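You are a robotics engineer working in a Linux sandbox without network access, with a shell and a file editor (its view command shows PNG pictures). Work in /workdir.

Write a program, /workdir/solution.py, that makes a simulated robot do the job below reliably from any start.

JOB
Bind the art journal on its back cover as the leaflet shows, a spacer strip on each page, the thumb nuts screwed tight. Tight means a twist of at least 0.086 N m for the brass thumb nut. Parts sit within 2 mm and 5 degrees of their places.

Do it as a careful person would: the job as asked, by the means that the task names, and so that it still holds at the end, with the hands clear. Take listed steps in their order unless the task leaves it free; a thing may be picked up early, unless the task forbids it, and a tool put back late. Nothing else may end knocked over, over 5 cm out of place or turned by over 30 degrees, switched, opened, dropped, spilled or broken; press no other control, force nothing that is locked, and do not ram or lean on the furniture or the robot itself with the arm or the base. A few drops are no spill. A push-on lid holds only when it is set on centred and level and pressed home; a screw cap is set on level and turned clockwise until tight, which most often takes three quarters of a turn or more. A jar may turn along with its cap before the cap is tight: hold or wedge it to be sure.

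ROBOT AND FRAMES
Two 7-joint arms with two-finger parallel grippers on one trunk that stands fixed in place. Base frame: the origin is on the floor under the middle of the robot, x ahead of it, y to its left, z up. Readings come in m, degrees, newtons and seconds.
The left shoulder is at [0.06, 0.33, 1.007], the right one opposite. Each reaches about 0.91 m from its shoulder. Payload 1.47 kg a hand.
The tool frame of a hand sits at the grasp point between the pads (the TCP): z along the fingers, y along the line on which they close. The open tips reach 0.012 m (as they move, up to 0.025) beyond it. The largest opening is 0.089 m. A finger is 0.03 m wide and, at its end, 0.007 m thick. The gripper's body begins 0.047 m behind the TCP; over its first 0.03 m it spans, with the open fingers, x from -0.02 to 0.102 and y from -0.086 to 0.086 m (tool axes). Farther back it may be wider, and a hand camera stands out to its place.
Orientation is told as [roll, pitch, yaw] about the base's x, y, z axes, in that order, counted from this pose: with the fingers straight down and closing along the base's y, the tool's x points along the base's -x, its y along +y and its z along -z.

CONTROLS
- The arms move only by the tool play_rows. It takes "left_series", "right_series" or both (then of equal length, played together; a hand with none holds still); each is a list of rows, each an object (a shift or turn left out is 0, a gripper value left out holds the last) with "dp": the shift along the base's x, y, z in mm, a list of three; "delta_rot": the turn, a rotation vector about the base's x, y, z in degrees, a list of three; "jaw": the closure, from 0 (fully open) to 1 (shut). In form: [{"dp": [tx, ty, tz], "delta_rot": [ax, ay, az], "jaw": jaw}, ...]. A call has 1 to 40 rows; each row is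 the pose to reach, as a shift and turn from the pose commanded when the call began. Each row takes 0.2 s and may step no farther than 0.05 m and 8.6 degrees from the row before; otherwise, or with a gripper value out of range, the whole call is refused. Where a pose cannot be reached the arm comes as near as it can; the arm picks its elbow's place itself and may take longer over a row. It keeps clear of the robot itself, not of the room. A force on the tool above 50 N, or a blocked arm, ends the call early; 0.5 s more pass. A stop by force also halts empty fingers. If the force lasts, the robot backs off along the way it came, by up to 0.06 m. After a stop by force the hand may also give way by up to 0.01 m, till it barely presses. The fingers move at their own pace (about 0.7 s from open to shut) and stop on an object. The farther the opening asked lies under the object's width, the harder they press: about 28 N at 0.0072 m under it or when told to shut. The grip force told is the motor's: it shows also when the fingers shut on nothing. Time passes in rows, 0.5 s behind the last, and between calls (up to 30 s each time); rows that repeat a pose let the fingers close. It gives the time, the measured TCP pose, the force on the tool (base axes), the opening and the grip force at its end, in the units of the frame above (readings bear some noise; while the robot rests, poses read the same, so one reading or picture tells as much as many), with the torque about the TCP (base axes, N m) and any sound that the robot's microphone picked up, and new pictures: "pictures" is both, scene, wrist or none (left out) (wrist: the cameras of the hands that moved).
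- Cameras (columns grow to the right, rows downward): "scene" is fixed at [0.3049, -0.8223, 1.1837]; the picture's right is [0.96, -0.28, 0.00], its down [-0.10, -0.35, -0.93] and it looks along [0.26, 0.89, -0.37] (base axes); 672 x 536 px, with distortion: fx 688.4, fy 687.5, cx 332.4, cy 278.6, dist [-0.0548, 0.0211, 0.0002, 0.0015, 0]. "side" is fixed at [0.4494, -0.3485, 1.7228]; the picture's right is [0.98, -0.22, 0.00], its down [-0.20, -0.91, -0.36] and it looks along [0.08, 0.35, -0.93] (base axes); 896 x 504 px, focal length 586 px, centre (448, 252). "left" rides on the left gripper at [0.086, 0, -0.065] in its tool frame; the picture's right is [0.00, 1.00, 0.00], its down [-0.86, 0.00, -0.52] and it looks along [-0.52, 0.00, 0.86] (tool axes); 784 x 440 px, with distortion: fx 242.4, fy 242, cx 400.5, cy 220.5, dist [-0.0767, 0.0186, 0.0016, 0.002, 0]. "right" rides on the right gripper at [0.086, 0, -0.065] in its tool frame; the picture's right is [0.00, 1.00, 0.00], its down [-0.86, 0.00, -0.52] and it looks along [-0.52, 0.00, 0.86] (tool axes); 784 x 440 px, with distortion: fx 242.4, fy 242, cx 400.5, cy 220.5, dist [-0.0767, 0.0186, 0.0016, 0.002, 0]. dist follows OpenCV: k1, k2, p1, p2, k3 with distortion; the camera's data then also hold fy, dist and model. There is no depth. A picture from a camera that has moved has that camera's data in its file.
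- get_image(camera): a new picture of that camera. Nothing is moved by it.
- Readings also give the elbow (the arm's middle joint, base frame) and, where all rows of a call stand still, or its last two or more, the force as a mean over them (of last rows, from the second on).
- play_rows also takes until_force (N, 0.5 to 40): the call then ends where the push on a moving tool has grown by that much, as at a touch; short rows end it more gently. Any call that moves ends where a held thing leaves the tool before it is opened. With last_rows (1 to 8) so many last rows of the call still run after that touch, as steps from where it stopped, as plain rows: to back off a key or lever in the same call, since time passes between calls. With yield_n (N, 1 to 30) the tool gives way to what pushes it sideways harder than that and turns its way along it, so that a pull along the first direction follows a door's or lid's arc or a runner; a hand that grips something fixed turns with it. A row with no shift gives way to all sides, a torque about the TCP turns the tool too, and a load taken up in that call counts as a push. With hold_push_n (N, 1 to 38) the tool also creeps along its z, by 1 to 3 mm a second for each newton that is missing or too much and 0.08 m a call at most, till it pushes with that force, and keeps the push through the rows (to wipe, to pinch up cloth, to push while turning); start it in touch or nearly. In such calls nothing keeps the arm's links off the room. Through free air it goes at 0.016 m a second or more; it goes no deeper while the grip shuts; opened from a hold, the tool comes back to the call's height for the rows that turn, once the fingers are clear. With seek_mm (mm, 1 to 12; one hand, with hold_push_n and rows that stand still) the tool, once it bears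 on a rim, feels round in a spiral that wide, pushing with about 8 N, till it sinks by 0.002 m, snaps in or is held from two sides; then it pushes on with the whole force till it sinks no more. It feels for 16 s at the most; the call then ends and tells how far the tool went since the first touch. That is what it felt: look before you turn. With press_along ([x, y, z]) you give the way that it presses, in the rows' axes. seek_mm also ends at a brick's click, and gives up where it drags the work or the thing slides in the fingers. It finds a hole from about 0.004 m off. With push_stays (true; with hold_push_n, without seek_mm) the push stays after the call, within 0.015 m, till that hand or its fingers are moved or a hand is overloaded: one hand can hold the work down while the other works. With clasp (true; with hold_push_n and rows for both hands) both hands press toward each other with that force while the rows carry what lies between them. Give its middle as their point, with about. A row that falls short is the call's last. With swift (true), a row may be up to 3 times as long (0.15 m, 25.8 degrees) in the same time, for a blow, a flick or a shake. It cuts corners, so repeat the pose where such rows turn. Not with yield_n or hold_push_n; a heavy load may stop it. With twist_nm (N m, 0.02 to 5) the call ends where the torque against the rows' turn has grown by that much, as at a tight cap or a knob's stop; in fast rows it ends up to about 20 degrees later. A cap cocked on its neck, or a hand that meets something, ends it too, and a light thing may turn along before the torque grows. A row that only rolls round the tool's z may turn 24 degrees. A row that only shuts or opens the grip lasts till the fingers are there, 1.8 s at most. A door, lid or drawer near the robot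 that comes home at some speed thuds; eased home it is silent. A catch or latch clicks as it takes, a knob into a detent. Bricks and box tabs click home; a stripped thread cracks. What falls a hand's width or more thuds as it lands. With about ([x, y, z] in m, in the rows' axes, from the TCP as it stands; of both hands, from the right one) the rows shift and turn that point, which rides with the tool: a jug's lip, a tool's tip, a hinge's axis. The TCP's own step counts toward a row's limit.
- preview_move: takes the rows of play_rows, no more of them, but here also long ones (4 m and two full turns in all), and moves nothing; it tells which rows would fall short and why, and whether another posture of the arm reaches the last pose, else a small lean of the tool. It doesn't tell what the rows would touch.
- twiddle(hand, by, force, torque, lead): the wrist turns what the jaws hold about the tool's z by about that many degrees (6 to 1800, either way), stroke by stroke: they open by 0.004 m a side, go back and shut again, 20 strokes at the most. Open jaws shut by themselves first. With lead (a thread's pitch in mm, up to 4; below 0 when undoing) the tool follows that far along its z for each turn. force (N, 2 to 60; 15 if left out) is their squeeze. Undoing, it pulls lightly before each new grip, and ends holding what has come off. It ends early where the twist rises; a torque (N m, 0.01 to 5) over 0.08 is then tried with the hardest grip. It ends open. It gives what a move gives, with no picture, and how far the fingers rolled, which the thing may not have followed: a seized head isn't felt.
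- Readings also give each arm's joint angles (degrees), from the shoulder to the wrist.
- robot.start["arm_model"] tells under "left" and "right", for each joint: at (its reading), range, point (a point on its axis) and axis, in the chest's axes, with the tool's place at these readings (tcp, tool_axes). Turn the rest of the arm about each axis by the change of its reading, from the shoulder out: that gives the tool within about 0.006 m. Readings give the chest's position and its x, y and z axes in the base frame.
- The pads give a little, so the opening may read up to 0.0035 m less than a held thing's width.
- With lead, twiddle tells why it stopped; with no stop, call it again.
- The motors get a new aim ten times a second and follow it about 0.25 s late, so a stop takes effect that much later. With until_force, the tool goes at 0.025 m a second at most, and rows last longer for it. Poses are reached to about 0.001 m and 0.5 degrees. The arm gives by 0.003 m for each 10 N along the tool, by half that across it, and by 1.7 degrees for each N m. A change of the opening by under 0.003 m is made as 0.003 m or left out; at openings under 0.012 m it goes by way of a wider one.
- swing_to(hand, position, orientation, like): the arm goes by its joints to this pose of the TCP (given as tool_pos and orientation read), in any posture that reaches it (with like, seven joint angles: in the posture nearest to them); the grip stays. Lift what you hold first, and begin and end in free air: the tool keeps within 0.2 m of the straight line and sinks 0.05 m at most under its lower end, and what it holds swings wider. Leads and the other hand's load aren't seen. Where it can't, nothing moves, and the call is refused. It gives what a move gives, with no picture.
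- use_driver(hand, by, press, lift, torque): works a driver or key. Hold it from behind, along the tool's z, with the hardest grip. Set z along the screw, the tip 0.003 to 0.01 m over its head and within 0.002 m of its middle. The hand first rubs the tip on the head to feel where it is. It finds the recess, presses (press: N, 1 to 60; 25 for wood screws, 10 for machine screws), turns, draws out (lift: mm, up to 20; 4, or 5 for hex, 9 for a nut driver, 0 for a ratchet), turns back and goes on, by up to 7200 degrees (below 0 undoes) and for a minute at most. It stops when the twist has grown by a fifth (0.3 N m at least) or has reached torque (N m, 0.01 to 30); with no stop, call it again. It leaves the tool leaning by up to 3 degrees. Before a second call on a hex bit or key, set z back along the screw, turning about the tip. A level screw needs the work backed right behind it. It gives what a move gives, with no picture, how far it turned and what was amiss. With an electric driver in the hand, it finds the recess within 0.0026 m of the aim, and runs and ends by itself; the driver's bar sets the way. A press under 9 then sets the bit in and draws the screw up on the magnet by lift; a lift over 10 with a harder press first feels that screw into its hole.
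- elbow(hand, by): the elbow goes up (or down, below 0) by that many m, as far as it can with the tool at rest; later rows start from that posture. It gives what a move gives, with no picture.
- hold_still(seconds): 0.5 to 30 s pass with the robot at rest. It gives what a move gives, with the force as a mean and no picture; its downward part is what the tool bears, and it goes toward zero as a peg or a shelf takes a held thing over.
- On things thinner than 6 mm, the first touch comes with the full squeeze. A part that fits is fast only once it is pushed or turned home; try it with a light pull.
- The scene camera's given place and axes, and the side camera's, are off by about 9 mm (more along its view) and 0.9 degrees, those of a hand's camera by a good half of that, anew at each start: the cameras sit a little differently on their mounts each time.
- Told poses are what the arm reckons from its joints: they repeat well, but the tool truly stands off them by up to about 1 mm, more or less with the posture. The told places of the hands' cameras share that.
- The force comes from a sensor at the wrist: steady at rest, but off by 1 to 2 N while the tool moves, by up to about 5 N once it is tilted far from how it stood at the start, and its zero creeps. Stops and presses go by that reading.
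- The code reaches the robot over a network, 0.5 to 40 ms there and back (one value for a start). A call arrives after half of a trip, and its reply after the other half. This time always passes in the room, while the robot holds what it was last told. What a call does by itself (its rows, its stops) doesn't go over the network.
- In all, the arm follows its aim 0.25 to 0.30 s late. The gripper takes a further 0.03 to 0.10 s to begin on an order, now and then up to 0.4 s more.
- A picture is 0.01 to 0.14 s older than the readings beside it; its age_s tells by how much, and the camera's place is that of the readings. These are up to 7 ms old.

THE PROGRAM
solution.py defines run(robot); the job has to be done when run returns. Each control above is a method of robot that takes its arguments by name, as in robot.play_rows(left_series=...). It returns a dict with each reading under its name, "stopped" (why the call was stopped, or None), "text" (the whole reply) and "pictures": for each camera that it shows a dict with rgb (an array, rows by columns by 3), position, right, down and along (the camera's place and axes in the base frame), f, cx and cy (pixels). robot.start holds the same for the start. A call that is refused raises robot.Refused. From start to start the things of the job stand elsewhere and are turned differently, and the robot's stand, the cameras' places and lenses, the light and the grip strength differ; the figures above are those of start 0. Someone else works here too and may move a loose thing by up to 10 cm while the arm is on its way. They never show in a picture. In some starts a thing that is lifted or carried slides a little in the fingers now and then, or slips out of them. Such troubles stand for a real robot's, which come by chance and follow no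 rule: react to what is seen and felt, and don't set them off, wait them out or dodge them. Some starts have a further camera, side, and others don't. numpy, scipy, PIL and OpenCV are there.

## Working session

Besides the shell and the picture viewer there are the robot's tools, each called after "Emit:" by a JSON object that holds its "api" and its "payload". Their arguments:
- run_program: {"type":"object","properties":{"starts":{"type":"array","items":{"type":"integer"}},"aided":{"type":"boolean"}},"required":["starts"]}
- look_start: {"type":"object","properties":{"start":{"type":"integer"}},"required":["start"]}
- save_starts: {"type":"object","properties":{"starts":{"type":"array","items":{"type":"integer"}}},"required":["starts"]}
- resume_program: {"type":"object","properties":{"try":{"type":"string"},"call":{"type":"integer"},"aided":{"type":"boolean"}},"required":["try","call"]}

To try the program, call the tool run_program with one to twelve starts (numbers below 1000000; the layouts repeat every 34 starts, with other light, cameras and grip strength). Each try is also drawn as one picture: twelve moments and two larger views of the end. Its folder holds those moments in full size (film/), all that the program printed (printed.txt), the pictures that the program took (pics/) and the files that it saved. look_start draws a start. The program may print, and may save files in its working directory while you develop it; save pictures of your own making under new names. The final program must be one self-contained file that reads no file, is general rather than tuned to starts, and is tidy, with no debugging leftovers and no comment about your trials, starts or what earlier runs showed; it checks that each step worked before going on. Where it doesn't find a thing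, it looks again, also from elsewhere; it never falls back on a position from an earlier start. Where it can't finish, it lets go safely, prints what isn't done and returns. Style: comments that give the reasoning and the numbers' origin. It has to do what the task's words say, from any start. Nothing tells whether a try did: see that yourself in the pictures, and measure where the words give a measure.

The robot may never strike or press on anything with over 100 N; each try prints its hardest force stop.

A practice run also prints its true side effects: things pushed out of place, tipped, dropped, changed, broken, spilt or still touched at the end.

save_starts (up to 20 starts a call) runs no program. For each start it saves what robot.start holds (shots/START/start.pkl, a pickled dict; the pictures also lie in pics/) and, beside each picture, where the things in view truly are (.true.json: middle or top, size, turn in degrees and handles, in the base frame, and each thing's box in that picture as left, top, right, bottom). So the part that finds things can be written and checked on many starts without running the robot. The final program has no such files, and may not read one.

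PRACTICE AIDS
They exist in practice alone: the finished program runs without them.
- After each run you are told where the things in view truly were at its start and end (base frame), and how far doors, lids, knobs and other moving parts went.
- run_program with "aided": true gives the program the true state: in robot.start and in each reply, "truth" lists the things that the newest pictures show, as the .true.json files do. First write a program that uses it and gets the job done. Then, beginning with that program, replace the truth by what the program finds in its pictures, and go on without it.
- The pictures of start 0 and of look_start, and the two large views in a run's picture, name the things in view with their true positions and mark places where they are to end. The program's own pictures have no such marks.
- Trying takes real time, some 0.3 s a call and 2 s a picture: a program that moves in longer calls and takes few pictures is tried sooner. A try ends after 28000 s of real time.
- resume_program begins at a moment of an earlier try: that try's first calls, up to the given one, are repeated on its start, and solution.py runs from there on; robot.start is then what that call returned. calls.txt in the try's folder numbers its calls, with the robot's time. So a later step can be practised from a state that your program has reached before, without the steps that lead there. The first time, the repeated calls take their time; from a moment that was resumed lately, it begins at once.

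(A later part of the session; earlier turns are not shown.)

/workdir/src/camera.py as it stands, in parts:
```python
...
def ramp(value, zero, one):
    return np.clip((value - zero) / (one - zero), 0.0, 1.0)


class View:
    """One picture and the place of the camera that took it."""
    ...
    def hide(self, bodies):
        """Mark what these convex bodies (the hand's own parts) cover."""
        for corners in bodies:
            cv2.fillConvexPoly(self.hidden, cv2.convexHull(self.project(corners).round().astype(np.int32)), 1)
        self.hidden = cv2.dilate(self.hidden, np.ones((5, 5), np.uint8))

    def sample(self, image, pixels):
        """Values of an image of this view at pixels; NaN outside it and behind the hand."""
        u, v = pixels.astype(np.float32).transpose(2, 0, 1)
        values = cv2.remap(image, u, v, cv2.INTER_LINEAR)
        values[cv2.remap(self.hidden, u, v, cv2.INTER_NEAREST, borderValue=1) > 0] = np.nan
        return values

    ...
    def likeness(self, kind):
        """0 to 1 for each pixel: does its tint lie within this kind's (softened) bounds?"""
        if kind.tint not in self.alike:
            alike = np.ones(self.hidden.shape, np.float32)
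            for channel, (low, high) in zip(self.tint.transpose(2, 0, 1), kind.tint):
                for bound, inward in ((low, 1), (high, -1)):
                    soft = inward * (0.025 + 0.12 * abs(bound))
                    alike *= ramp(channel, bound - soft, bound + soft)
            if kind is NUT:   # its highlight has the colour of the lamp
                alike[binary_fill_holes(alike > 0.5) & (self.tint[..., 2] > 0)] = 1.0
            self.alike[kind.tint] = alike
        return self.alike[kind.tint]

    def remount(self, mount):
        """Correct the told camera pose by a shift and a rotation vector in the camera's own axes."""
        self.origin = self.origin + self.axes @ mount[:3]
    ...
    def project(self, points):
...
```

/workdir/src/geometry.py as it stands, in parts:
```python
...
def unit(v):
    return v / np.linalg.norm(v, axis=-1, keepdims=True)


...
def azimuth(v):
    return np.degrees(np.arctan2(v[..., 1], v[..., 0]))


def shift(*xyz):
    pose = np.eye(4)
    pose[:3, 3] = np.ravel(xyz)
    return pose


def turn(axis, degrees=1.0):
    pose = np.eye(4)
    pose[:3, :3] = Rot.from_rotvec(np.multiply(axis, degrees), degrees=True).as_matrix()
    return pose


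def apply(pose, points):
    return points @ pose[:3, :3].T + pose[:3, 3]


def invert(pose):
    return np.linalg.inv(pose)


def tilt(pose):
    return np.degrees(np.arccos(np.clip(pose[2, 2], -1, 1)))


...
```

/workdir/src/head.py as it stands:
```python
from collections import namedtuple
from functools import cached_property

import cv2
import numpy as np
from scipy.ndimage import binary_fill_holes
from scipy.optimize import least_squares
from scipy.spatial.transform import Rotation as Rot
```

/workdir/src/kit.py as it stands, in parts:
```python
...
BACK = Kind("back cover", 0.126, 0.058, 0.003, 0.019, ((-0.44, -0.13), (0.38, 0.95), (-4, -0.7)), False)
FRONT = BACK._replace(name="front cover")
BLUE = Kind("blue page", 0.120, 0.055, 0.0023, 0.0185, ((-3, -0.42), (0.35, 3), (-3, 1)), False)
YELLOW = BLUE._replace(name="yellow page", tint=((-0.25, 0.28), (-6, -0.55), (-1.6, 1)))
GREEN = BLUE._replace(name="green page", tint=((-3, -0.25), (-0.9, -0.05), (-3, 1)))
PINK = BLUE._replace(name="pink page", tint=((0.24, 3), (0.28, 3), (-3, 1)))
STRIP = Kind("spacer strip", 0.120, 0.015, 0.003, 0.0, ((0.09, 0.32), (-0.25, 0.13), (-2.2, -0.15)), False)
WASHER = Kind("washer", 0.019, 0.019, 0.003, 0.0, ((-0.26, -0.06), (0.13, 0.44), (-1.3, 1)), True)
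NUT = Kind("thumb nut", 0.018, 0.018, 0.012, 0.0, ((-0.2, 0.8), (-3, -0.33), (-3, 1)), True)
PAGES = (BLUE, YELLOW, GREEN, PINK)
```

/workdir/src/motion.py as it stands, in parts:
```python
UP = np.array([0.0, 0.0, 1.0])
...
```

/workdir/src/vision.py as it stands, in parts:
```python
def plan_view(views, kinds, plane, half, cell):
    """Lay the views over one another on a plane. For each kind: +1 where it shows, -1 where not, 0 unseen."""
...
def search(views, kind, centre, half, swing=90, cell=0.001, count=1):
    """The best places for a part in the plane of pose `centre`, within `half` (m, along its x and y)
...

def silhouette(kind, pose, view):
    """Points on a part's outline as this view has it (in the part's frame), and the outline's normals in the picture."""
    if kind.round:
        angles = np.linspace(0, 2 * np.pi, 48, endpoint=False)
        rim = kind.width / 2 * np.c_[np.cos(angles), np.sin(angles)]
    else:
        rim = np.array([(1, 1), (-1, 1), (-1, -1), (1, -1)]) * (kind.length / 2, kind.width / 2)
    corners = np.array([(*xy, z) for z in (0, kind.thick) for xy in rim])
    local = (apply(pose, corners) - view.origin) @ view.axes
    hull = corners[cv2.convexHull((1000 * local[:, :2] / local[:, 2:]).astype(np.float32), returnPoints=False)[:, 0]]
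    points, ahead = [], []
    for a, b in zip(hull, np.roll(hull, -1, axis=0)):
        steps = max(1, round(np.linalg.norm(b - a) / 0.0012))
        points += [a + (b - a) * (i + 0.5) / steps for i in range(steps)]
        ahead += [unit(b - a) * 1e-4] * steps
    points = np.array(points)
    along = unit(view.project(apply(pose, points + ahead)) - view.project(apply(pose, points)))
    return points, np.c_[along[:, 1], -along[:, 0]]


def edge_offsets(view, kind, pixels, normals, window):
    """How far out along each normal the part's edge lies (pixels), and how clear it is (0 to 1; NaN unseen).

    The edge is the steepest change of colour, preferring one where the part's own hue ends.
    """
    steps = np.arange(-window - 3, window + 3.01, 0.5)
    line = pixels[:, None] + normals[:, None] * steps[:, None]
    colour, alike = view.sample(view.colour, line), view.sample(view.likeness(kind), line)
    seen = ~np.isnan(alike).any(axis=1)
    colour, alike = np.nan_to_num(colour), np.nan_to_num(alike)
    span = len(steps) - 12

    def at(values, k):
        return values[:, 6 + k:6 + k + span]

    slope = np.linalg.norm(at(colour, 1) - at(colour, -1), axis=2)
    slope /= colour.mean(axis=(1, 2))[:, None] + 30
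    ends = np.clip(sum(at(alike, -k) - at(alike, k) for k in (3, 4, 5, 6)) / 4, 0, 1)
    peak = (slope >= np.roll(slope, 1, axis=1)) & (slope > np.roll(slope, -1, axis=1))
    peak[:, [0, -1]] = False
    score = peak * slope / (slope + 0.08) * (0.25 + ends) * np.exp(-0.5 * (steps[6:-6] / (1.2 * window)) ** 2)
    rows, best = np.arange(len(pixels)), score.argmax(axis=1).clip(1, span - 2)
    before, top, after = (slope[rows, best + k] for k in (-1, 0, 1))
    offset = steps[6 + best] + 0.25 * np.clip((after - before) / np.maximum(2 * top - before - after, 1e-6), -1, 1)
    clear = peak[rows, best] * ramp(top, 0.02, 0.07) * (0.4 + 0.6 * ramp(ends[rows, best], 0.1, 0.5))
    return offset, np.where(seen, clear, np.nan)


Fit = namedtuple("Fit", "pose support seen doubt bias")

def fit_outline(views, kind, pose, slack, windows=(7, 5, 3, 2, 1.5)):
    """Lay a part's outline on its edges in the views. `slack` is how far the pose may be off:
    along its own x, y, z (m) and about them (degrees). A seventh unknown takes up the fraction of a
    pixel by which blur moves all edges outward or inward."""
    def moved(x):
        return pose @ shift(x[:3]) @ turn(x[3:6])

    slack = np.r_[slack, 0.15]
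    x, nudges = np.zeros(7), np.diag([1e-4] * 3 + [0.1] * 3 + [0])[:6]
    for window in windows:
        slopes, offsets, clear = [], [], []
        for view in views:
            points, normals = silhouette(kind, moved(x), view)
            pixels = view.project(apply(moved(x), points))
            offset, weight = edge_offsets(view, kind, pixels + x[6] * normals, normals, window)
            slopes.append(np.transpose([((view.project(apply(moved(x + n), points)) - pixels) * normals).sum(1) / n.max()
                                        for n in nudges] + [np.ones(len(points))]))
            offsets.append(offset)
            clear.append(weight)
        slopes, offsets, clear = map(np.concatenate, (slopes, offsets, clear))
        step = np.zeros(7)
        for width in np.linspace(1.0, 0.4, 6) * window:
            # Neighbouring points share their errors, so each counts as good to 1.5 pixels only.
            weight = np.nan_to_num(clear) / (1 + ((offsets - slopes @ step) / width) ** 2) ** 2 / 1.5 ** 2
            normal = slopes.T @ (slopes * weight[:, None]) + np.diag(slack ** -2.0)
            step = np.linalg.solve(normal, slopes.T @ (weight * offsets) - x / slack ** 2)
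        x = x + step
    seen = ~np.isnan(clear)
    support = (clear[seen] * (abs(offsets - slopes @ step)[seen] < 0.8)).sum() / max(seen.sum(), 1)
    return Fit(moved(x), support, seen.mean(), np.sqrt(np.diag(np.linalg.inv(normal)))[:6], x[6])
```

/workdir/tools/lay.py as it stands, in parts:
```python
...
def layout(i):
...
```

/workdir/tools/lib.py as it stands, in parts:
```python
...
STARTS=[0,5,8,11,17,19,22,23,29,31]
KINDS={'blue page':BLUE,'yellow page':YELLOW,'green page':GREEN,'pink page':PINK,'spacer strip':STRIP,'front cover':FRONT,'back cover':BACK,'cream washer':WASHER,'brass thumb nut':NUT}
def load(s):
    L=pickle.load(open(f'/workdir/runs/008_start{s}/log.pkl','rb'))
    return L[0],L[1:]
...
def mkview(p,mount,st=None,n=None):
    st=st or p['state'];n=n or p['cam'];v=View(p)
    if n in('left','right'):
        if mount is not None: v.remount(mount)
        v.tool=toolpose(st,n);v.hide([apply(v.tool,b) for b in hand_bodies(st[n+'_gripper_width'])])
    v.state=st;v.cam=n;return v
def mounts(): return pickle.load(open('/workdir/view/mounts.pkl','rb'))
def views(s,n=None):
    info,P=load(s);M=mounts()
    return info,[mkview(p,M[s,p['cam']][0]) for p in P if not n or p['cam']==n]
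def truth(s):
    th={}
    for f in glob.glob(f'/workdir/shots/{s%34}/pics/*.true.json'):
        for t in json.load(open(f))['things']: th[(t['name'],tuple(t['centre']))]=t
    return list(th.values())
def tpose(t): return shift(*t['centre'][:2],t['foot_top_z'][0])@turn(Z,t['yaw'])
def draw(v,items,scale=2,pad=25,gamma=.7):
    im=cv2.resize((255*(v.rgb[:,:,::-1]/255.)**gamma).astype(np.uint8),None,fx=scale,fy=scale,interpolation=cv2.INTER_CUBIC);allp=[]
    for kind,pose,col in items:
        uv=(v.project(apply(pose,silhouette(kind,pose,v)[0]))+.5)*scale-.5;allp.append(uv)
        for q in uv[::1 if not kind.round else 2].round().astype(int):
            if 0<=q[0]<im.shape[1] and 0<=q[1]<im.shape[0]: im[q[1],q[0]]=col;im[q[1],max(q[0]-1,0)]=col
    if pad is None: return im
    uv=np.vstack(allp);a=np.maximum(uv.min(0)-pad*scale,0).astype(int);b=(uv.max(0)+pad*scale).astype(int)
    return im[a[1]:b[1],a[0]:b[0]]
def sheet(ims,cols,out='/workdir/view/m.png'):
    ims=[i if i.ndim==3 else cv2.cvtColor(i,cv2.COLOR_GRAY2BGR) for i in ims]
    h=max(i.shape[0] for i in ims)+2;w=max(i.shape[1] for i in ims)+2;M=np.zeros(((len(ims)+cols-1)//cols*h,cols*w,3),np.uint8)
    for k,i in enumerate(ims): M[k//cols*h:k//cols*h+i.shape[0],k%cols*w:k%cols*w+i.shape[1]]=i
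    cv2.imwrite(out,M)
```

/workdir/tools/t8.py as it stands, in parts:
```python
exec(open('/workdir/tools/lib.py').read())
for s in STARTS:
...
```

View /workdir/view/m.png

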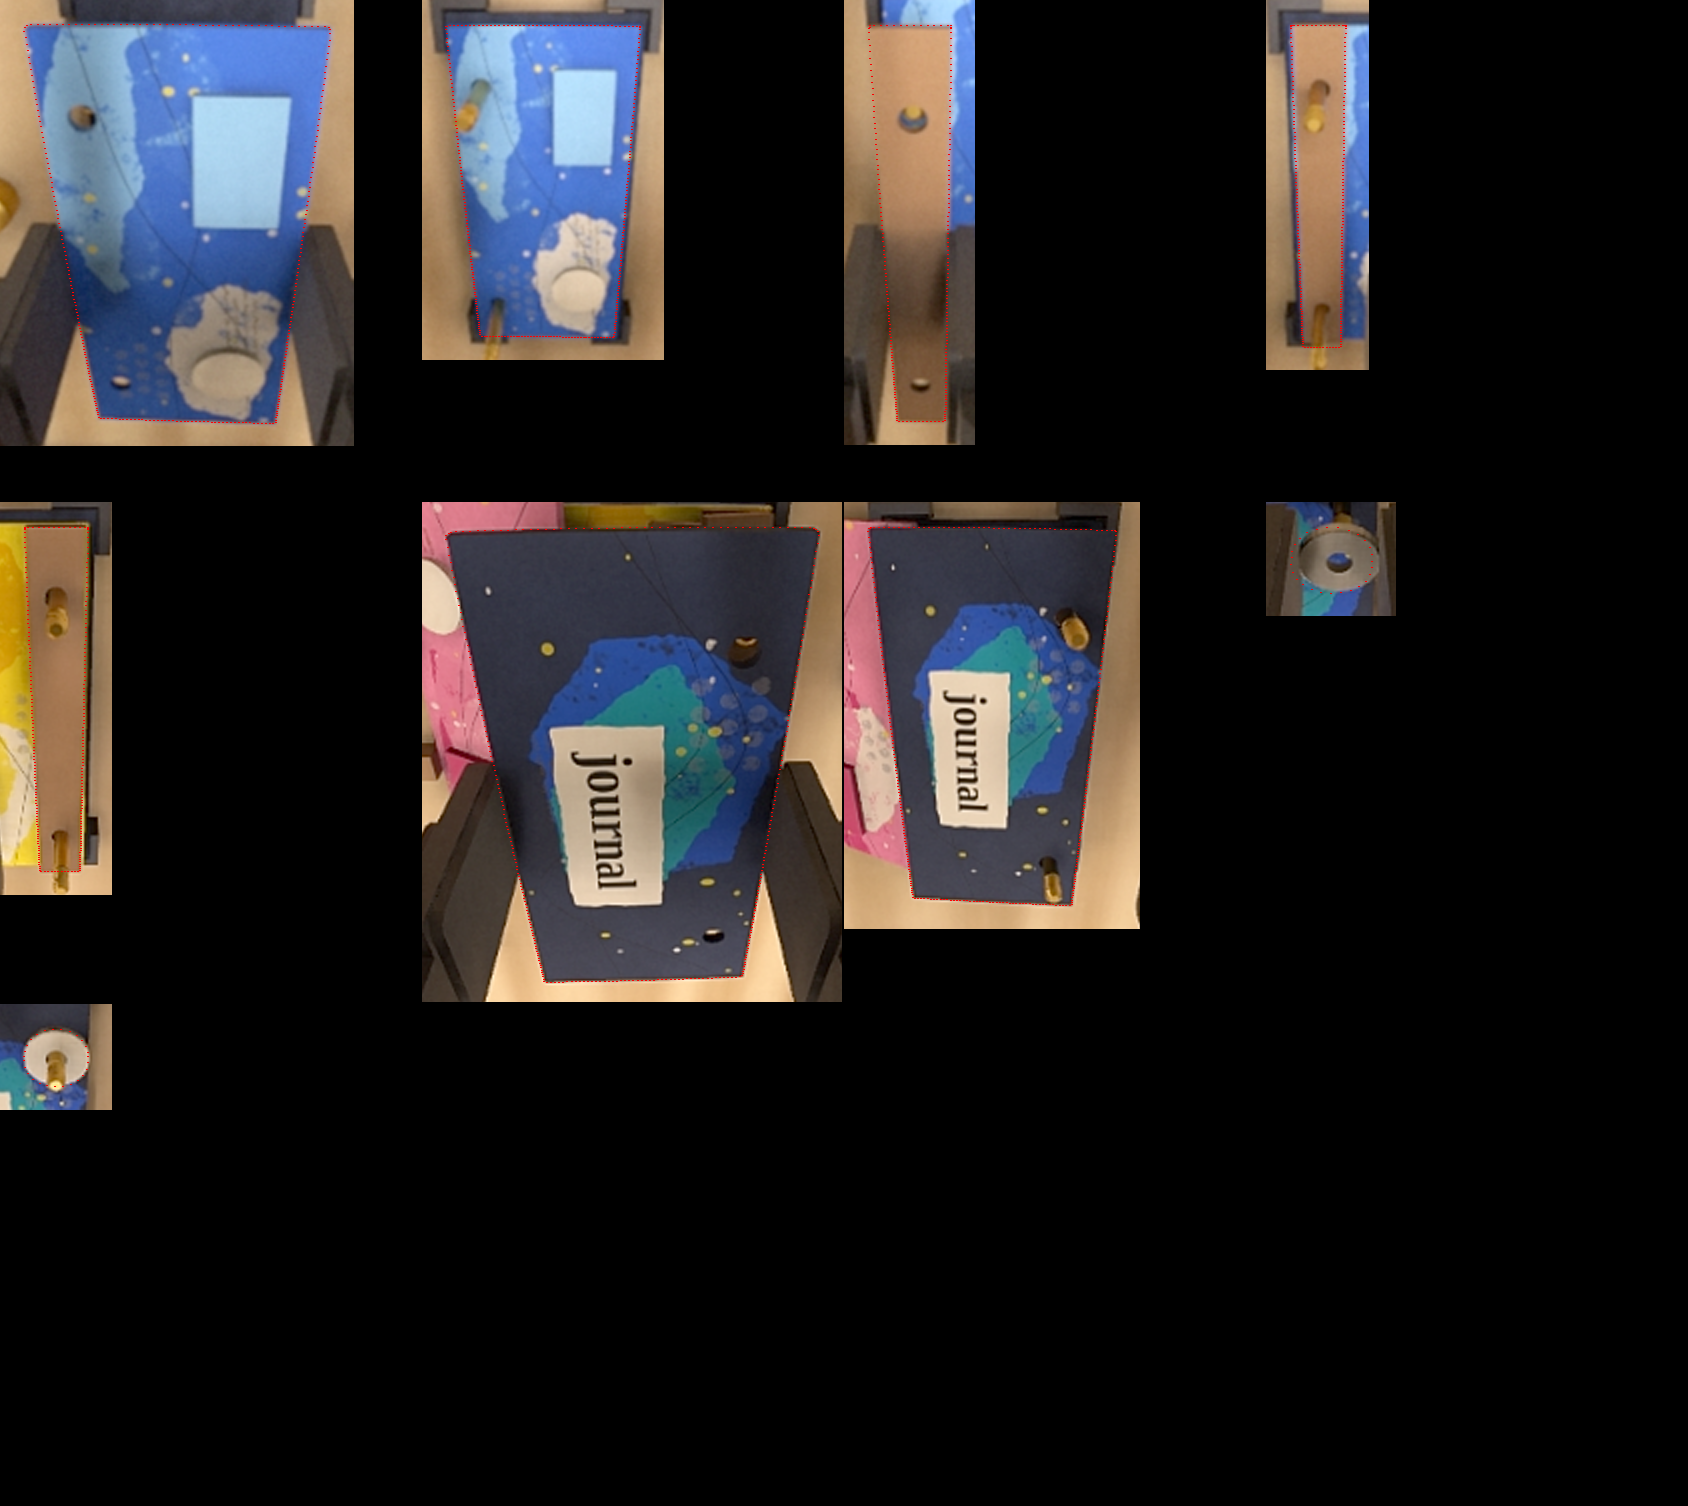

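```bash
cd /workdir; python3 - <<'E'
s=open('src/vision.py').read()
a=s.index('def silhouette');b=s.index('def edge_offsets')
s=s[:a]+'''def circle(radius, z, count=48):
    angles = np.linspace(0, 2 * np.pi, count, endpoint=False)
    return np.c_[radius * np.cos(angles), radius * np.sin(angles), np.full(count, z)]


def edges_of(kind, pose, view, hole=False):
    """Points on the edges that a part shows to this view (in the part's frame), the edges' outward
    normals in the picture, and on which of the part's four sides each point lies."""
    if kind.round:
        top = circle(kind.width / 2, kind.thick)
    else:
        top = np.array([(1, 1, 1), (-1, 1, 1), (-1, -1, 1), (1, -1, 1)]) * (kind.length / 2, kind.width / 2, kind.thick)
    corners = np.r_[top, top * (1, 1, 0)]
    local = (apply(pose, corners) - view.origin) @ view.axes
    hull = corners[cv2.convexHull((1000 * local[:, :2] / local[:, 2:]).astype(np.float32), returnPoints=False)[:, 0]]
    segments = list(zip(hull, np.roll(hull, -1, axis=0)))
    if kind.round:   # the near rim of the top, and a washer's hole, lie inside the silhouette
        eye = apply(invert(pose), view.origin)
        segments += [(b, a) for a, b in zip(top, np.roll(top, -1, axis=0))
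                     if unit(a[:2]) @ (eye - a)[:2] * kind.thick > 0.0012 * np.linalg.norm(eye)]
        if hole:
            rim = circle(HOLE / 2, kind.thick, 24)
            segments += list(zip(rim, np.roll(rim, -1, axis=0)))
    points, ahead = [], []
    for a, b in segments:
        length = np.linalg.norm(b - a)
        steps = max(30 if length > 0.014 else 1, round(length / 0.0015))   # a strip's short ends must count too
        points += [a + (b - a) * (i + 0.5) / steps for i in range(steps)]
        ahead += [(b - a) / length * 1e-4] * steps
    points = np.array(points)
    along = unit(view.project(apply(pose, points + ahead)) - view.project(apply(pose, points)))
    sides = np.round(azimuth(points / (kind.length, kind.width, 1)) / 90) % 4
    return points, np.c_[along[:, 1], -along[:, 0]], sides


def sharpness(inner, outer):
    """The step in colour across an edge, as a share of the brightness there."""
    return np.linalg.norm(outer - inner, axis=-1) / ((inner + outer).mean(axis=-1) / 2 + 30)


def best_on_edges(view, kind, poses, handicaps, hole=False):
    """Of these neighbouring poses, the one whose edges lie on the sharpest steps of colour, side by side."""
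    points, normals, sides = edges_of(kind, poses[np.argmin(handicaps)], view, hole)
    pixels = view.project(np.einsum("nij,mj->nmi", poses[:, :3, :3], points) + poses[:, None, :3, 3])
    sharp = np.nan_to_num(sharpness(*(view.sample(view.colour, pixels + k * normals) for k in (-0.7, 0.7))), nan=0.02)
    score = np.mean([(sharp / (sharp + 0.12))[:, sides == side].mean(axis=1) for side in range(4)], axis=0)
    return poses[np.argmax(score - handicaps)]


'''+s[b:]
s=s.replace('''    seen = ~np.isnan(alike).any(axis=1)
    colour, alike = np.nan_to_num(colour), np.nan_to_num(alike)
''','''    seen = ~np.isnan(alike[:, abs(steps) <= 1.5]).any(axis=1)
''')
s=s.replace('''    slope = np.linalg.norm(at(colour, 1) - at(colour, -1), axis=2)
    slope /= colour.mean(axis=(1, 2))[:, None] + 30
    ends = np.clip(sum(at(alike, -k) - at(alike, k) for k in (3, 4, 5, 6)) / 4, 0, 1)
''','''    slope = np.nan_to_num(np.linalg.norm(at(colour, 1) - at(colour, -1), axis=2))
    slope /= np.nan_to_num(colour).mean(axis=(1, 2))[:, None] + 30
    ends = np.clip(sum(np.nan_to_num(at(alike, -k) - at(alike, k)) for k in (3, 4, 5, 6)) / 4, 0, 1)
''')
s=s.replace("ramp(top, 0.02, 0.07) * (0.4 + 0.6 * ramp","ramp(top, 0.02, 0.06) * (0.6 + 0.4 * ramp")
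s=s.replace('def fit_outline(views, kind, pose, slack, windows=(7, 5, 3, 2, 1.5)):','def fit_outline(views, kind, pose, slack, windows=(7, 5, 3, 2, 1.5), hole=False):')
s=s.replace("slopes, offsets, clear = [], [], []","slopes, offsets, clear, sides = [], [], [], []")
s=s.replace("points, normals = silhouette(kind, moved(x), view)","points, normals, side = edges_of(kind, moved(x), view, hole)")
s=s.replace('''            clear.append(weight)
        slopes, offsets, clear = map(np.concatenate, (slopes, offsets, clear))''','''            clear.append(weight)
            sides.append(side)
        slopes, offsets, clear, sides = map(np.concatenate, (slopes, offsets, clear, sides))''')
s=s.replace('''    seen = ~np.isnan(clear)
    support = (clear[seen] * (abs(offsets - slopes @ step)[seen] < 0.8)).sum() / max(seen.sum(), 1)
    return Fit(moved(x), support, seen.mean(), np.sqrt''','''    agree = clear * (abs(offsets - slopes @ step) < 0.8)
    seen = [agree[(sides == side) & ~np.isnan(agree)] for side in range(4)]
    support = np.array([a.mean() if len(a) >= 5 else np.nan for a in seen])
    return Fit(moved(x), support, np.mean(~np.isnan(agree)), np.sqrt''')
open('src/vision.py','w').write(s)
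s=open('src/camera.py').read().replace("np.ones((5, 5), np.uint8)","np.ones((3, 3), np.uint8)");open('src/camera.py','w').write(s)
s=open('src/kit.py').read()+"HOLE = 0.006\n";open('src/kit.py','w').write(s)
s=open('tools/lib.py').read().replace("silhouette(kind,pose,v)[0]","edges_of(kind,pose,v,kind is WASHER)[0]");open('tools/lib.py','w').write(s)
E
cat > tools/t9.py <<'E'
exec(open('/workdir/tools/lib.py').read())
M=mounts();ims=[]
L=pickle.load(open('runs/006_start0/log.pkl','rb'))+pickle.load(open('runs/005_start0/log.pkl','rb'))
seq=[BLUE,STRIP,YELLOW,STRIP,GREEN,STRIP,PINK,STRIP,FRONT,WASHER,WASHER]
for p in L:
    if p['cam']=='scene' or p['tag'].startswith('after') or p['tag']=='nut': continue
    n=p['cam'];v=mkview(p,M[0,n][0]);k=NUT if 'nut' in p['tag'] else seq[int(''.join(c for c in p['tag'] if c.isdigit()))]
    tt=[t for t in p['truth'] if KINDS.get(t['name'])==k]
    if not tt: print(p['tag'],'none');continue
    t=min(tt,key=lambda t:np.linalg.norm(v.tool[:3,3]-t['centre']))
    if t['tilt']>5 or np.linalg.norm(v.tool[:3,3]-t['centre'])>.05: print(p['tag'],'skip');continue
    g=tpose(t);t0=time.time()
    e=g.copy();e[0,3]=v.tool[0,3];e[2,3]+=.001;e=e@shift(.003,0,0)
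    G=np.array([(a,b,c) for a in np.arange(-.012,.0121,.0005) for b in((0,) if k.round else np.arange(-8,8.1,1)) for c in((0,) if k.round else (-.002,-.001,0,.001,.002))])
    P=np.array([e@shift(a,0,c)@turn(Y,b) for a,b,c in G]);h=np.linalg.norm(G/(.012,8,.003),axis=1)*.04
    q=best_on_edges(v,k,P,h,k is WASHER)
    f=fit_outline([v],k,q,(.002,.0005,.0005,1,1,1),windows=(2.5,2,1.5),hole=k is WASHER)
    print('%-8s'%p['tag'],((q-g)[:3,3]*1000).round(1),((f.pose-g)[:3,3]*1000).round(1),Rot.from_matrix((invert(g)@f.pose)[:3,:3]).as_rotvec(degrees=True).round(1),t['tilt'],f.support.round(2),'seen %.2f bias %.2f'%(f.seen,f.bias),round(time.time()-t0,2))
    if k.round: ims.append(draw(v,[(k,f.pose,(0,0,255))],scale=4,pad=12,gamma=.55)[:300,:300])
sheet(ims,3)
E
python3 tools/t9.py
```

```text
hov0     [ 0.4 -1.   0. ] [ 0.2 -0.7  0.1] [-0.1 -0.1  0. ] 0 [0.95 0.97 0.87 0.96] seen 0.76 bias -0.00 0.39
hov1     [-0.3 -0.5  1. ] [-0.5 -0.6  1. ] [-0.  -0.6  0.1] 0 [0.86 0.82 0.89 0.98] seen 0.62 bias -0.02 0.3
hov2     [-0.2  0.5  2. ] [0.1 0.6 2.2] [1.5 0.1 0.2] 2 [0.78 1.   0.59 0.98] seen 0.77 bias 0.02 0.31
hov3     [-0.4  0.5  1. ] [-0.7  0.5  1.2] [0.  0.1 0.2] 0 [1.   0.8  1.   0.98] seen 0.66 bias 0.04 0.3
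hov4     [-0.2 -0.   1. ] [-0.5 -0.2  1.4] [ 0.8  0.1 -0.1] 1 [0.85 0.98 1.   0.98] seen 0.77 bias 0.04 0.32
hov5     [ 0.6 -0.5  1. ] [ 0.2 -0.4  0.9] [ 0.1 -0.9 -0. ] 0 [0.82 0.75 0.81 0.88] seen 0.62 bias -0.02 0.3
hov6     [ 0.3 -0.5  2. ] [ 0.3 -0.5  2.1] [ 1.  -0.1  0.3] 2 [0.75 1.   0.93 0.99] seen 0.77 bias 0.00 0.31
hov7     [-0.4 -0.   1. ] [-0.6  0.1  1.2] [-0.4  0.1  0.4] 3 [1.   0.69 0.91 0.96] seen 0.69 bias 0.05 0.29
hov8     [0.3 0.5 1. ] [0.2 0.7 2. ] [-0.7  0.3  0.3] 1 [0.98 0.94 0.93 0.98] seen 0.78 bias 0.08 0.32
hov9     [ 0.  -0.5  1. ] [-0.2 -0.4  0.9] [-0.   0.2  0. ] 2 [1.   0.91 0.64 0.78] seen 0.74 bias -0.03 0.02
hov10    [-0.1  1.   1. ] [-0.3  0.6  0.9] [0.1 0.3 0. ] 2 [0.96 0.87 0.62 0.9 ] seen 0.75 bias -0.04 0.02
nuthov   [-0.9  2.4  1. ] [-0.7  2.4  0.9] [ 0.  -0.1  0. ] 0 [0.29  nan 1.   0.31] seen 0.48 bias -0.01 0.03
held0    [-0.4  0.   1. ] [-0.5 -0.2  1. ] [-0.6 -0.  -0. ] 1 [1.   0.93 0.89 0.97] seen 0.77 bias 0.01 0.37
hov0     [ 0.2 -0.5  1. ] [-0.2 -0.6  1.2] [-0.6 -0.1  0. ] 1 [0.98 0.97 0.86 0.95] seen 0.77 bias 0.01 0.37
held1    [-0.1 -0.   0. ] [-0.3  0.3  0.1] [0.1 0.1 0.1] 0 [0.71 0.99 1.   1.  ] seen 0.62 bias 0.04 0.3
hov1     [ 0. -0.  1.] [-0.1 -0.2  1. ] [ 0.1 -0.2  0.1] 0 [0.89 0.77 0.9  0.99] seen 0.62 bias 0.01 0.29
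hov2     [0.5 0.5 2. ] [0.2 0.9 2.6] [-1.2  0.3  0.3] 1 [0.96 1.   0.63 0.99] seen 0.78 bias 0.05 0.3
hov3     [0.3 1.  1. ] [0.2 0.5 1. ] [-0.   0.4  0.3] 0 [1.   0.74 0.99 0.98] seen 0.62 bias 0.01 0.29
hov4 skip
hov5     [-0.1 -0.   1. ] [-0.4 -0.   0.9] [-0.1 -0.8 -0.1] 1 [0.66 0.77 0.88 0.9 ] seen 0.62 bias -0.02 0.3
hov6     [-0.1 -0.   1. ] [-0.5 -0.2  1.3] [-0.7 -0.1 -0.3] 1 [0.61 1.   0.95 0.99] seen 0.77 bias 0.02 0.33
hov7     [0.1 1.  2. ] [0.2 1.  1.9] [-0.   1.   0.2] 0 [1.   0.97 0.97 0.97] seen 0.62 bias -0.02 0.31
held8    [0.4 0.5 2. ] [0.3 0.4 2. ] [-1.   0.   0.6] 1 [0.97 0.87 0.88 0.96] seen 0.79 bias -0.00 0.34
hov8     [ 0. -0.  0.] [0.1 0.3 0.4] [-0.9 -1.   0.1] 1 [0.98 0.94 0.44 0.38] seen 0.79 bias 0.07 0.32
held9    [0.5 0.  1. ] [ 0.4 -0.4  1. ] [0.1 0.1 0. ] 1 [0.4  0.4  0.42 0.4 ] seen 0.75 bias -0.00 0.02
hov9     [-0.3 -0.5  1. ] [-0.4 -0.2  0.9] [-0.   0.4  0. ] 1 [1.   0.8  0.69 0.91] seen 0.75 bias -0.04 0.02
hov10    [0.3 1.  1. ] [0.2 0.8 0.9] [0.  0.2 0. ] 2 [0.88 0.89 0.59 0.9 ] seen 0.74 bias -0.03 0.02
```

View /workdir/view/m.png

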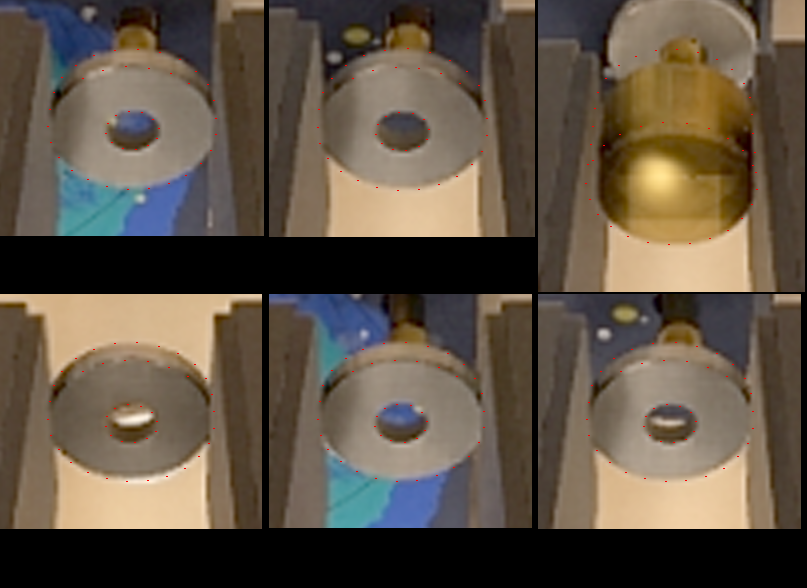

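```bash
cd /workdir; cat > tools/t10.py <<'E'
exec(open('/workdir/tools/lib.py').read())
M=mounts();ims=[]
L=pickle.load(open('runs/006_start0/log.pkl','rb'))
for p in L[12:]:
    v=mkview(p,M[0,'right'][0]);t=min([t for t in p['truth'] if 'nut' in t['name']],key=lambda t:np.linalg.norm(v.tool[:3,3]-t['centre']));print(t,v.tool[:3,3])
    g=shift(0,.0006,.0015)@tpose(t)
    ims.append(draw(v,[(NUT,g,(0,0,255))],scale=7,pad=8,gamma=.6))
info,V=views(19)
t=[t for t in truth(19) if 'nut' in t['name']][0]
v=min(V,key=lambda v:np.linalg.norm(v.origin-t['centre']));ims.append(draw(v,[(NUT,tpose(t),(0,0,255))],scale=7,pad=8))
sheet(ims,3)
E
python3 tools/t10.py; ls runs/007_start0
```

```text
{'name': 'brass thumb nut', 'centre': [0.572, -0.326, 0.755], 'size': [0.018, 0.018, 0.012], 'yaw': 106.0, 'tilt': 0, 'foot_top_z': [0.749, 0.761]} [ 0.572 -0.327  0.83 ]
{'name': 'brass thumb nut', 'centre': [0.667, -0.067, 0.806], 'size': [0.018, 0.018, 0.012], 'yaw': 106.0, 'tilt': 0, 'foot_top_z': [0.8, 0.812]} [ 0.667 -0.068  0.827]
calls.txt
film
film.png
log.pkl
pics
printed.txt
solution.py
x_01_on.png
x_02_turned.png
x_03_tw.png
x_04_tw.png
x_05_tw.png
x_06_tw.png
x_07_tw.png
x_08_tw.png
```

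View /workdir/view/m.png

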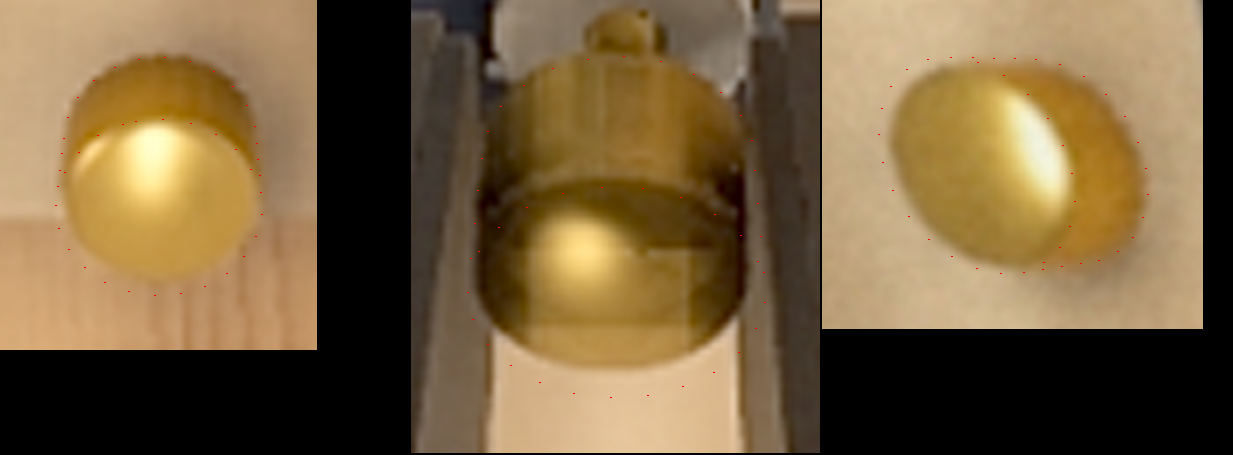

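```bash
cd /workdir; python3 - <<'E'
s=open('src/vision.py').read()
a=s.index('    if kind.round:\n        top = circle');b=s.index('    local = (apply(pose, corners)')
s=s[:a]+'''    if kind is NUT:
        corners = np.vstack([circle(*ring) for ring in NUT_PROFILE])
    elif kind is WASHER:
        corners = np.r_[circle(kind.width / 2, kind.thick), circle(kind.width / 2, 0)]
    else:
        corners = np.array(list(product((-0.5, 0.5), (-0.5, 0.5), (0, 1)))) * (kind.length, kind.width, kind.thick)
'''+s[b:]
s=s.replace('''    if kind.round:   # the near rim of the top, and a washer's hole, lie inside the silhouette
        eye = apply(invert(pose), view.origin)
''','''    if kind is WASHER:   # the near rim of its top, and its hole, lie inside the silhouette
        eye, top = apply(invert(pose), view.origin), circle(kind.width / 2, kind.thick)
''')
open('src/vision.py','w').write(s)
s=open('src/head.py').read().replace("cached_property\n","cached_property\nfrom itertools import product\n");open('src/head.py','w').write(s)
s=open('src/kit.py').read()+"NUT_PROFILE = ((0.009, 0.0), (0.009, 0.010), (0.0075, 0.011))   # radius, height\n";open('src/kit.py','w').write(s)
E
cat > tools/t11.py <<'E'
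exec(open('/workdir/tools/lib.py').read())
D=[]
for s in (0,11,19,22,23,17):
    info,V=views(s)
    for t in truth(s):
        if 'nut' in t['name'] and t['foot_top_z'][0]>.745:
            n='left' if t['centre'][1]>info['B'][1] else 'right'
            vs=[v for v in V if v.cam==n and np.linalg.norm(v.origin-t['centre'])<.25]
            if len(vs)>=3: D.append((vs,tpose(t)))
print(len(D))
for prof in [((9,0),(9,12)),((9,0),(9,11)),((9,0),(9,10)),((9,0),(9,9)),((9,0),(9,10),(7.5,11)),((9,0),(9,9),(7.5,11)),((9,0),(9,10),(7,12)),((9,0),(9,9),(7.5,10.8),(4,12)),((9,0),(9,8),(7.5,10.5),(4,12)),((8.7,0),(8.7,10),(7.5,11)),((8.7,0),(8.7,11)),((8.7,0),(8.7,10))]:
    NUT_PROFILE=np.array(prof)/1000;out=[]
    for vs,g in D:
        f=fit_outline(vs,NUT,g,(.003,.003,.003,.1,.1,.1),windows=(3,2,1.5,1.5));r=[]
        for v in vs:
            p,nn,_=edges_of(NUT,f.pose,v);o,c=edge_offsets(v,NUT,v.project(apply(f.pose,p))+f.bias*nn,nn,2);r+=list(o[c>.3])
        out.append([np.mean(np.minimum(np.abs(r),.8)),f.bias,(f.pose-g)[2,3]*1000])
    print(prof,np.mean(out,0).round(3))
E
python3 tools/t11.py
```

```text
9
((9, 0), (9, 12)) [ 0.363 -0.178 -1.25 ]
((9, 0), (9, 11)) [ 0.301 -0.14  -0.424]
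((9, 0), (9, 10)) [ 0.27  -0.057  0.206]
((9, 0), (9, 9)) [0.298 0.025 0.701]
((9, 0), (9, 10), (7.5, 11)) [ 0.27  -0.057  0.206]
((9, 0), (9, 9), (7.5, 11)) [0.293 0.03  0.763]
((9, 0), (9, 10), (7, 12)) [ 0.271 -0.056  0.212]
((9, 0), (9, 9), (7.5, 10.8), (4, 12)) [0.298 0.027 0.733]
((9, 0), (9, 8), (7.5, 10.5), (4, 12)) [0.344 0.082 1.321]
((8.7, 0), (8.7, 10), (7.5, 11)) [0.272 0.127 0.301]
((8.7, 0), (8.7, 11)) [ 0.265  0.033 -0.278]
((8.7, 0), (8.7, 10)) [0.272 0.127 0.301]
```

```bash
cd /workdir; python3 - <<'E'
s=open('src/vision.py').read()
s=s.replace('''    if kind is NUT:
        corners = np.vstack([circle(*ring) for ring in NUT_PROFILE])
    elif kind is WASHER:
''','''    if kind.round:
''')
open('src/vision.py','w').write(s)
s=open('src/kit.py').read()
s=s[:s.index('NUT_PROFILE')].replace('0.018, 0.018, 0.012,','0.018, 0.018, 0.010,')
open('src/kit.py','w').write(s)
E
cat > src/survey.py <<'E'
def find_bench(views):
    """The back cover's rough pose from far-off views, or None.

    The four pages show in the same place in all views only on the plane in which they lie. The
    back cover is the navy plate on that plane that is navy all over; the front one bears a label.
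    """
    def pages_at(height):
        shown, points = plan_view(views, PAGES, shift(0.65, 0, height), (0.40, 0.70), 0.006)
        scores = [cv2.blur(s, (11, 11)) for s in shown]
        return sum(s.max() for s in scores), [points.reshape(-1, 3)[s.argmax()] for s in scores]

    height = max(np.arange(0.60, 0.96, 0.02), key=lambda h: pages_at(h)[0])
    height = max(height + np.arange(-0.015, 0.016, 0.005), key=lambda h: pages_at(h)[0])
    middle = np.mean(pages_at(height)[1], axis=0) - BLUE.thick * UP
    score, pose = search(views, BACK, shift(middle) @ turn(Z, -90), (0.30, 0.20), swing=45, cell=0.004)[0]
    return pose, score, pages_at(height)[0]


def find_leaflet(spots, bench):
    """The leaning leaflet as (pose, half sizes) of a thin box: the plane on which most of the
    textured spots above the board lie. None if there is no such plane."""
    local = apply(invert(bench), spots)
    spots = spots[(local[:, 2] > 0.02) & (local[:, 1] > 0) & (np.linalg.norm(local, axis=1) < 0.5)]
    if len(spots) < 30:
        return None
    threes = spots[np.random.default_rng(0).integers(len(spots), size=(300, 3))]
    normals = np.cross(threes[:, 1] - threes[:, 0], threes[:, 2] - threes[:, 0])
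    normals /= np.linalg.norm(normals, axis=1, keepdims=True) + 1e-12
    on = abs(spots @ normals.T - (threes[:, 0] * normals).sum(1)) < 0.003 * np.linalg.norm(normals, axis=1)
    spots = spots[on[:, on.sum(0).argmax()]]
    normal = np.linalg.svd(spots - spots.mean(0), full_matrices=False)[2][2]
    normal *= np.sign(normal[2])
    across = unit(np.cross(UP, normal))
    pose = shift(spots.mean(0))
    pose[:3, :3] = np.transpose([across, np.cross(normal, across), normal])
    return pose, apply(invert(pose), spots)
E
cat > tools/t12.py <<'E'
exec(open('/workdir/tools/lib.py').read())
sys.path.insert(0,'tools');from lay import layout
M=mounts()
for s in STARTS:
    info,P=load(s);B=info['B'];bench=shift(B-[0,0,.003])@turn(Z,-90)
    pose,loc=find_leaflet(np.vstack([M[s,n][1] for n in('left','right')]),bench)
    W=apply(pose,loc)-B
    foot=pose[:3,3]+pose[:3,1]*(.749-pose[2,3])/pose[2,1]-B
    print(s,len(loc),'tilt',round(90-tilt(pose),1),'az',azimuth(pose[:3,2]).round(1),'foot',foot.round(3),'y',np.sort(W[:,1])[[0,2,-3,-1]].round(3),'z',W[:,2].max().round(3))
R=[];ims=[]
for s in range(34):
    st=pickle.load(open(f'shots/{s}/start.pkl','rb'));B=layout(s)[0]
    V={n:mkview(p,None,st,n) for n,p in st['pictures'].items()}
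    t=time.time();o=[]
    for names in (('left','right','scene'),('left','right','scene','side')):
        p,sc,ps=find_bench([V[n] for n in names]);o+=[*((p[:3,3]-[*B,.757])*1000),azimuth(p[:3,0])+90,sc,ps]
    R.append(o)
    a,b=np.meshgrid(np.arange(.21,-.21,-.0024),np.arange(.30,0,-.0024))
    pts=np.dstack([B[0]+.099+b*np.sin(np.radians(25)),B[1]+a,.749+b*np.cos(np.radians(25))])
    v=V['side'] if s%2 else V['scene'];v=V['scene']
    ims.append(np.nan_to_num(v.sample(v.colour,v.project(pts)))[:,:,::-1].astype(np.uint8))
R=np.array(R);print(time.time()-t);print(R.min(0).round(2));print(R.max(0).round(2));print(R.std(0).round(2))
sheet(ims,7)
E
python3 tools/t12.py
```

```text
0 227 tilt 20.0 az 179.9 foot [ 0.099  0.049 -0.011] y [-0.179 -0.176  0.197  0.197] z 0.107
5 251 tilt 20.2 az 179.8 foot [ 0.099  0.041 -0.011] y [-0.167 -0.165  0.196  0.197] z 0.101
8 195 tilt 20.7 az 179.3 foot [ 0.102 -0.002 -0.011] y [-0.188 -0.186  0.186  0.187] z 0.119
11 267 tilt 20.2 az -179.9 foot [ 0.098  0.023 -0.011] y [-0.187 -0.175  0.199  0.199] z 0.12
17 260 tilt 20.7 az 179.1 foot [ 0.103 -0.002 -0.011] y [-0.196 -0.175  0.198  0.199] z 0.111
19 264 tilt 19.4 az 179.7 foot [ 0.099  0.029 -0.011] y [-0.175 -0.161  0.198  0.198] z 0.12
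22 276 tilt 20.0 az 179.8 foot [ 0.099  0.032 -0.011] y [-0.182 -0.177  0.198  0.2  ] z 0.108
23 289 tilt 20.6 az 179.8 foot [ 0.099  0.018 -0.011] y [-0.189 -0.18   0.197  0.213] z 0.107
29 288 tilt 19.8 az 179.4 foot [ 0.1   -0.004 -0.011] y [-0.174 -0.165  0.198  0.198] z 0.109
31 243 tilt 19.7 az -180.0 foot [ 0.099  0.028 -0.011] y [-0.184 -0.179  0.196  0.198] z 0.107
0.9993331432342529
[-21.   -24.   -34.3   -6.     0.28   0.8  -13.    -7.5  -34.3   -3.     0.51   0.63]
[32.   57.5  20.7   3.    0.82  2.38 12.5  14.5  20.7   3.    0.8   1.95]
[11.63 12.87 14.31  2.06  0.1   0.33  5.95  5.12 11.81  1.03  0.07  0.27]
```

View /workdir/view/m.png

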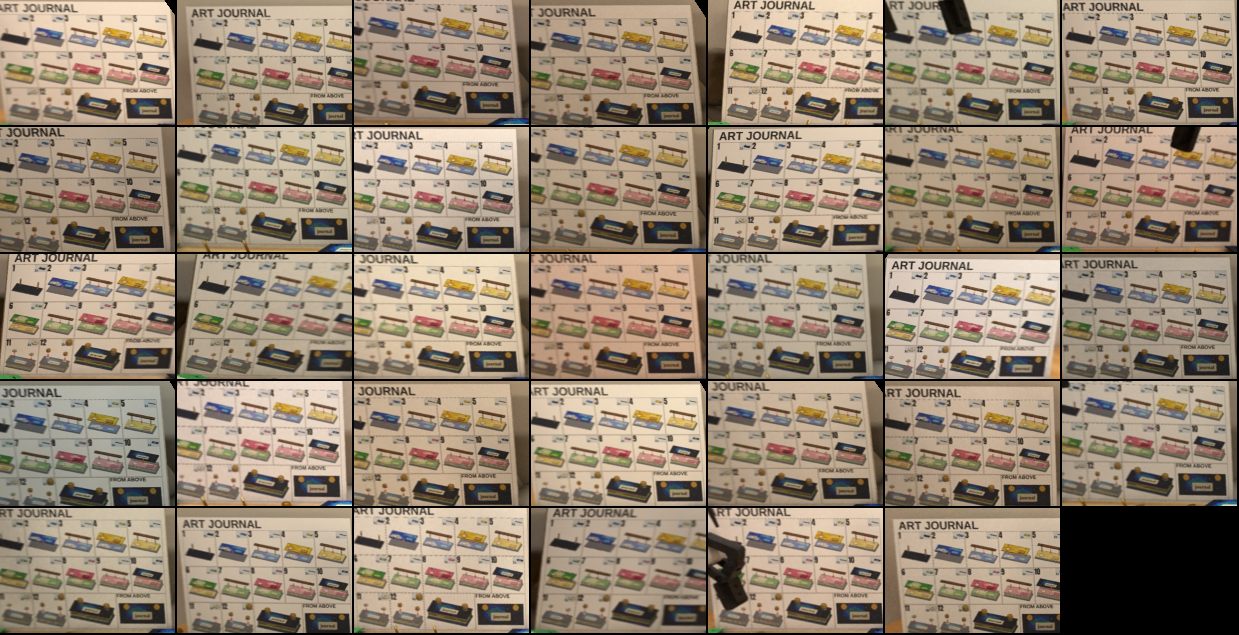

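```bash
cd /workdir; cat > tools/t13.py <<'E'
exec(open('/workdir/tools/lib.py').read())
ims=[]
for s in(31,8):
    info,V=views(s);B=info['B']
    a,b=np.meshgrid(np.arange(.42,-.5,-.00125),np.arange(.36,-.2,-.00125))
    pts=np.dstack([B[0]+b,B[1]+a,0*a+.745]);tot=0;W=1e-9;tt=0
    for v in V:
        px=v.project(pts);c=v.sample(v.colour,px);w=~np.isnan(c[...,0])/np.linalg.norm(pts-v.origin,axis=2)**6
        tot=tot+np.nan_to_num(c)*w[...,None];W=W+w
    im=(tot/W[...,None])[:,:,::-1].astype(np.uint8).copy()
    for x in np.arange(-.2,.36,.05): cv2.putText(im,'-%d'%round(x*1000) if x>=0 else '- m%d'%round(-x*1000),(0,int((.36-x)/.00125)+4),0,.35,(255,255,255))
    for y in np.arange(-.45,.42,.05): cv2.line(im,(int((.42-y)/.00125),0),(int((.42-y)/.00125),8 if abs(y)>.01 else 20),(255,255,255))
    ims.append(im)
    BOARD=BLUE._replace(name='board',tint=((-.09,.085),(-.12,.13),(-1.2,.4)))
    m,_=plan_view(V,[BOARD],shift(B-[-.08,.04,.011])@turn(Z,-90),(.46,.28),.00125);ims.append(((m[0][::-1]+1)*127).astype(np.uint8))
sheet(ims,2)
# wall: floor junction in the scene picture
for s in(31,23):
    st=pickle.load(open(f'shots/{s}/start.pkl','rb'));v=View(st['pictures']['left']);im=v.rgb[:,:,::-1].copy()
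    for x in(.8,.9,1.0,1.1,1.2):
        q=v.project(np.array([x,.6,0.]));cv2.putText(im,'-%.1f'%x,(int(q[0]),int(q[1])+4),0,.4,(0,255,255))
    cv2.imwrite(f'view/w{s}.png',im[100:330,400:700])
sheet([cv2.resize(cv2.imread(f'view/w{s}.png'),None,fx=2,fy=2) for s in(31,23)],2,'view/m2.png')
E
python3 tools/t13.py
```

```text
(no output)
```

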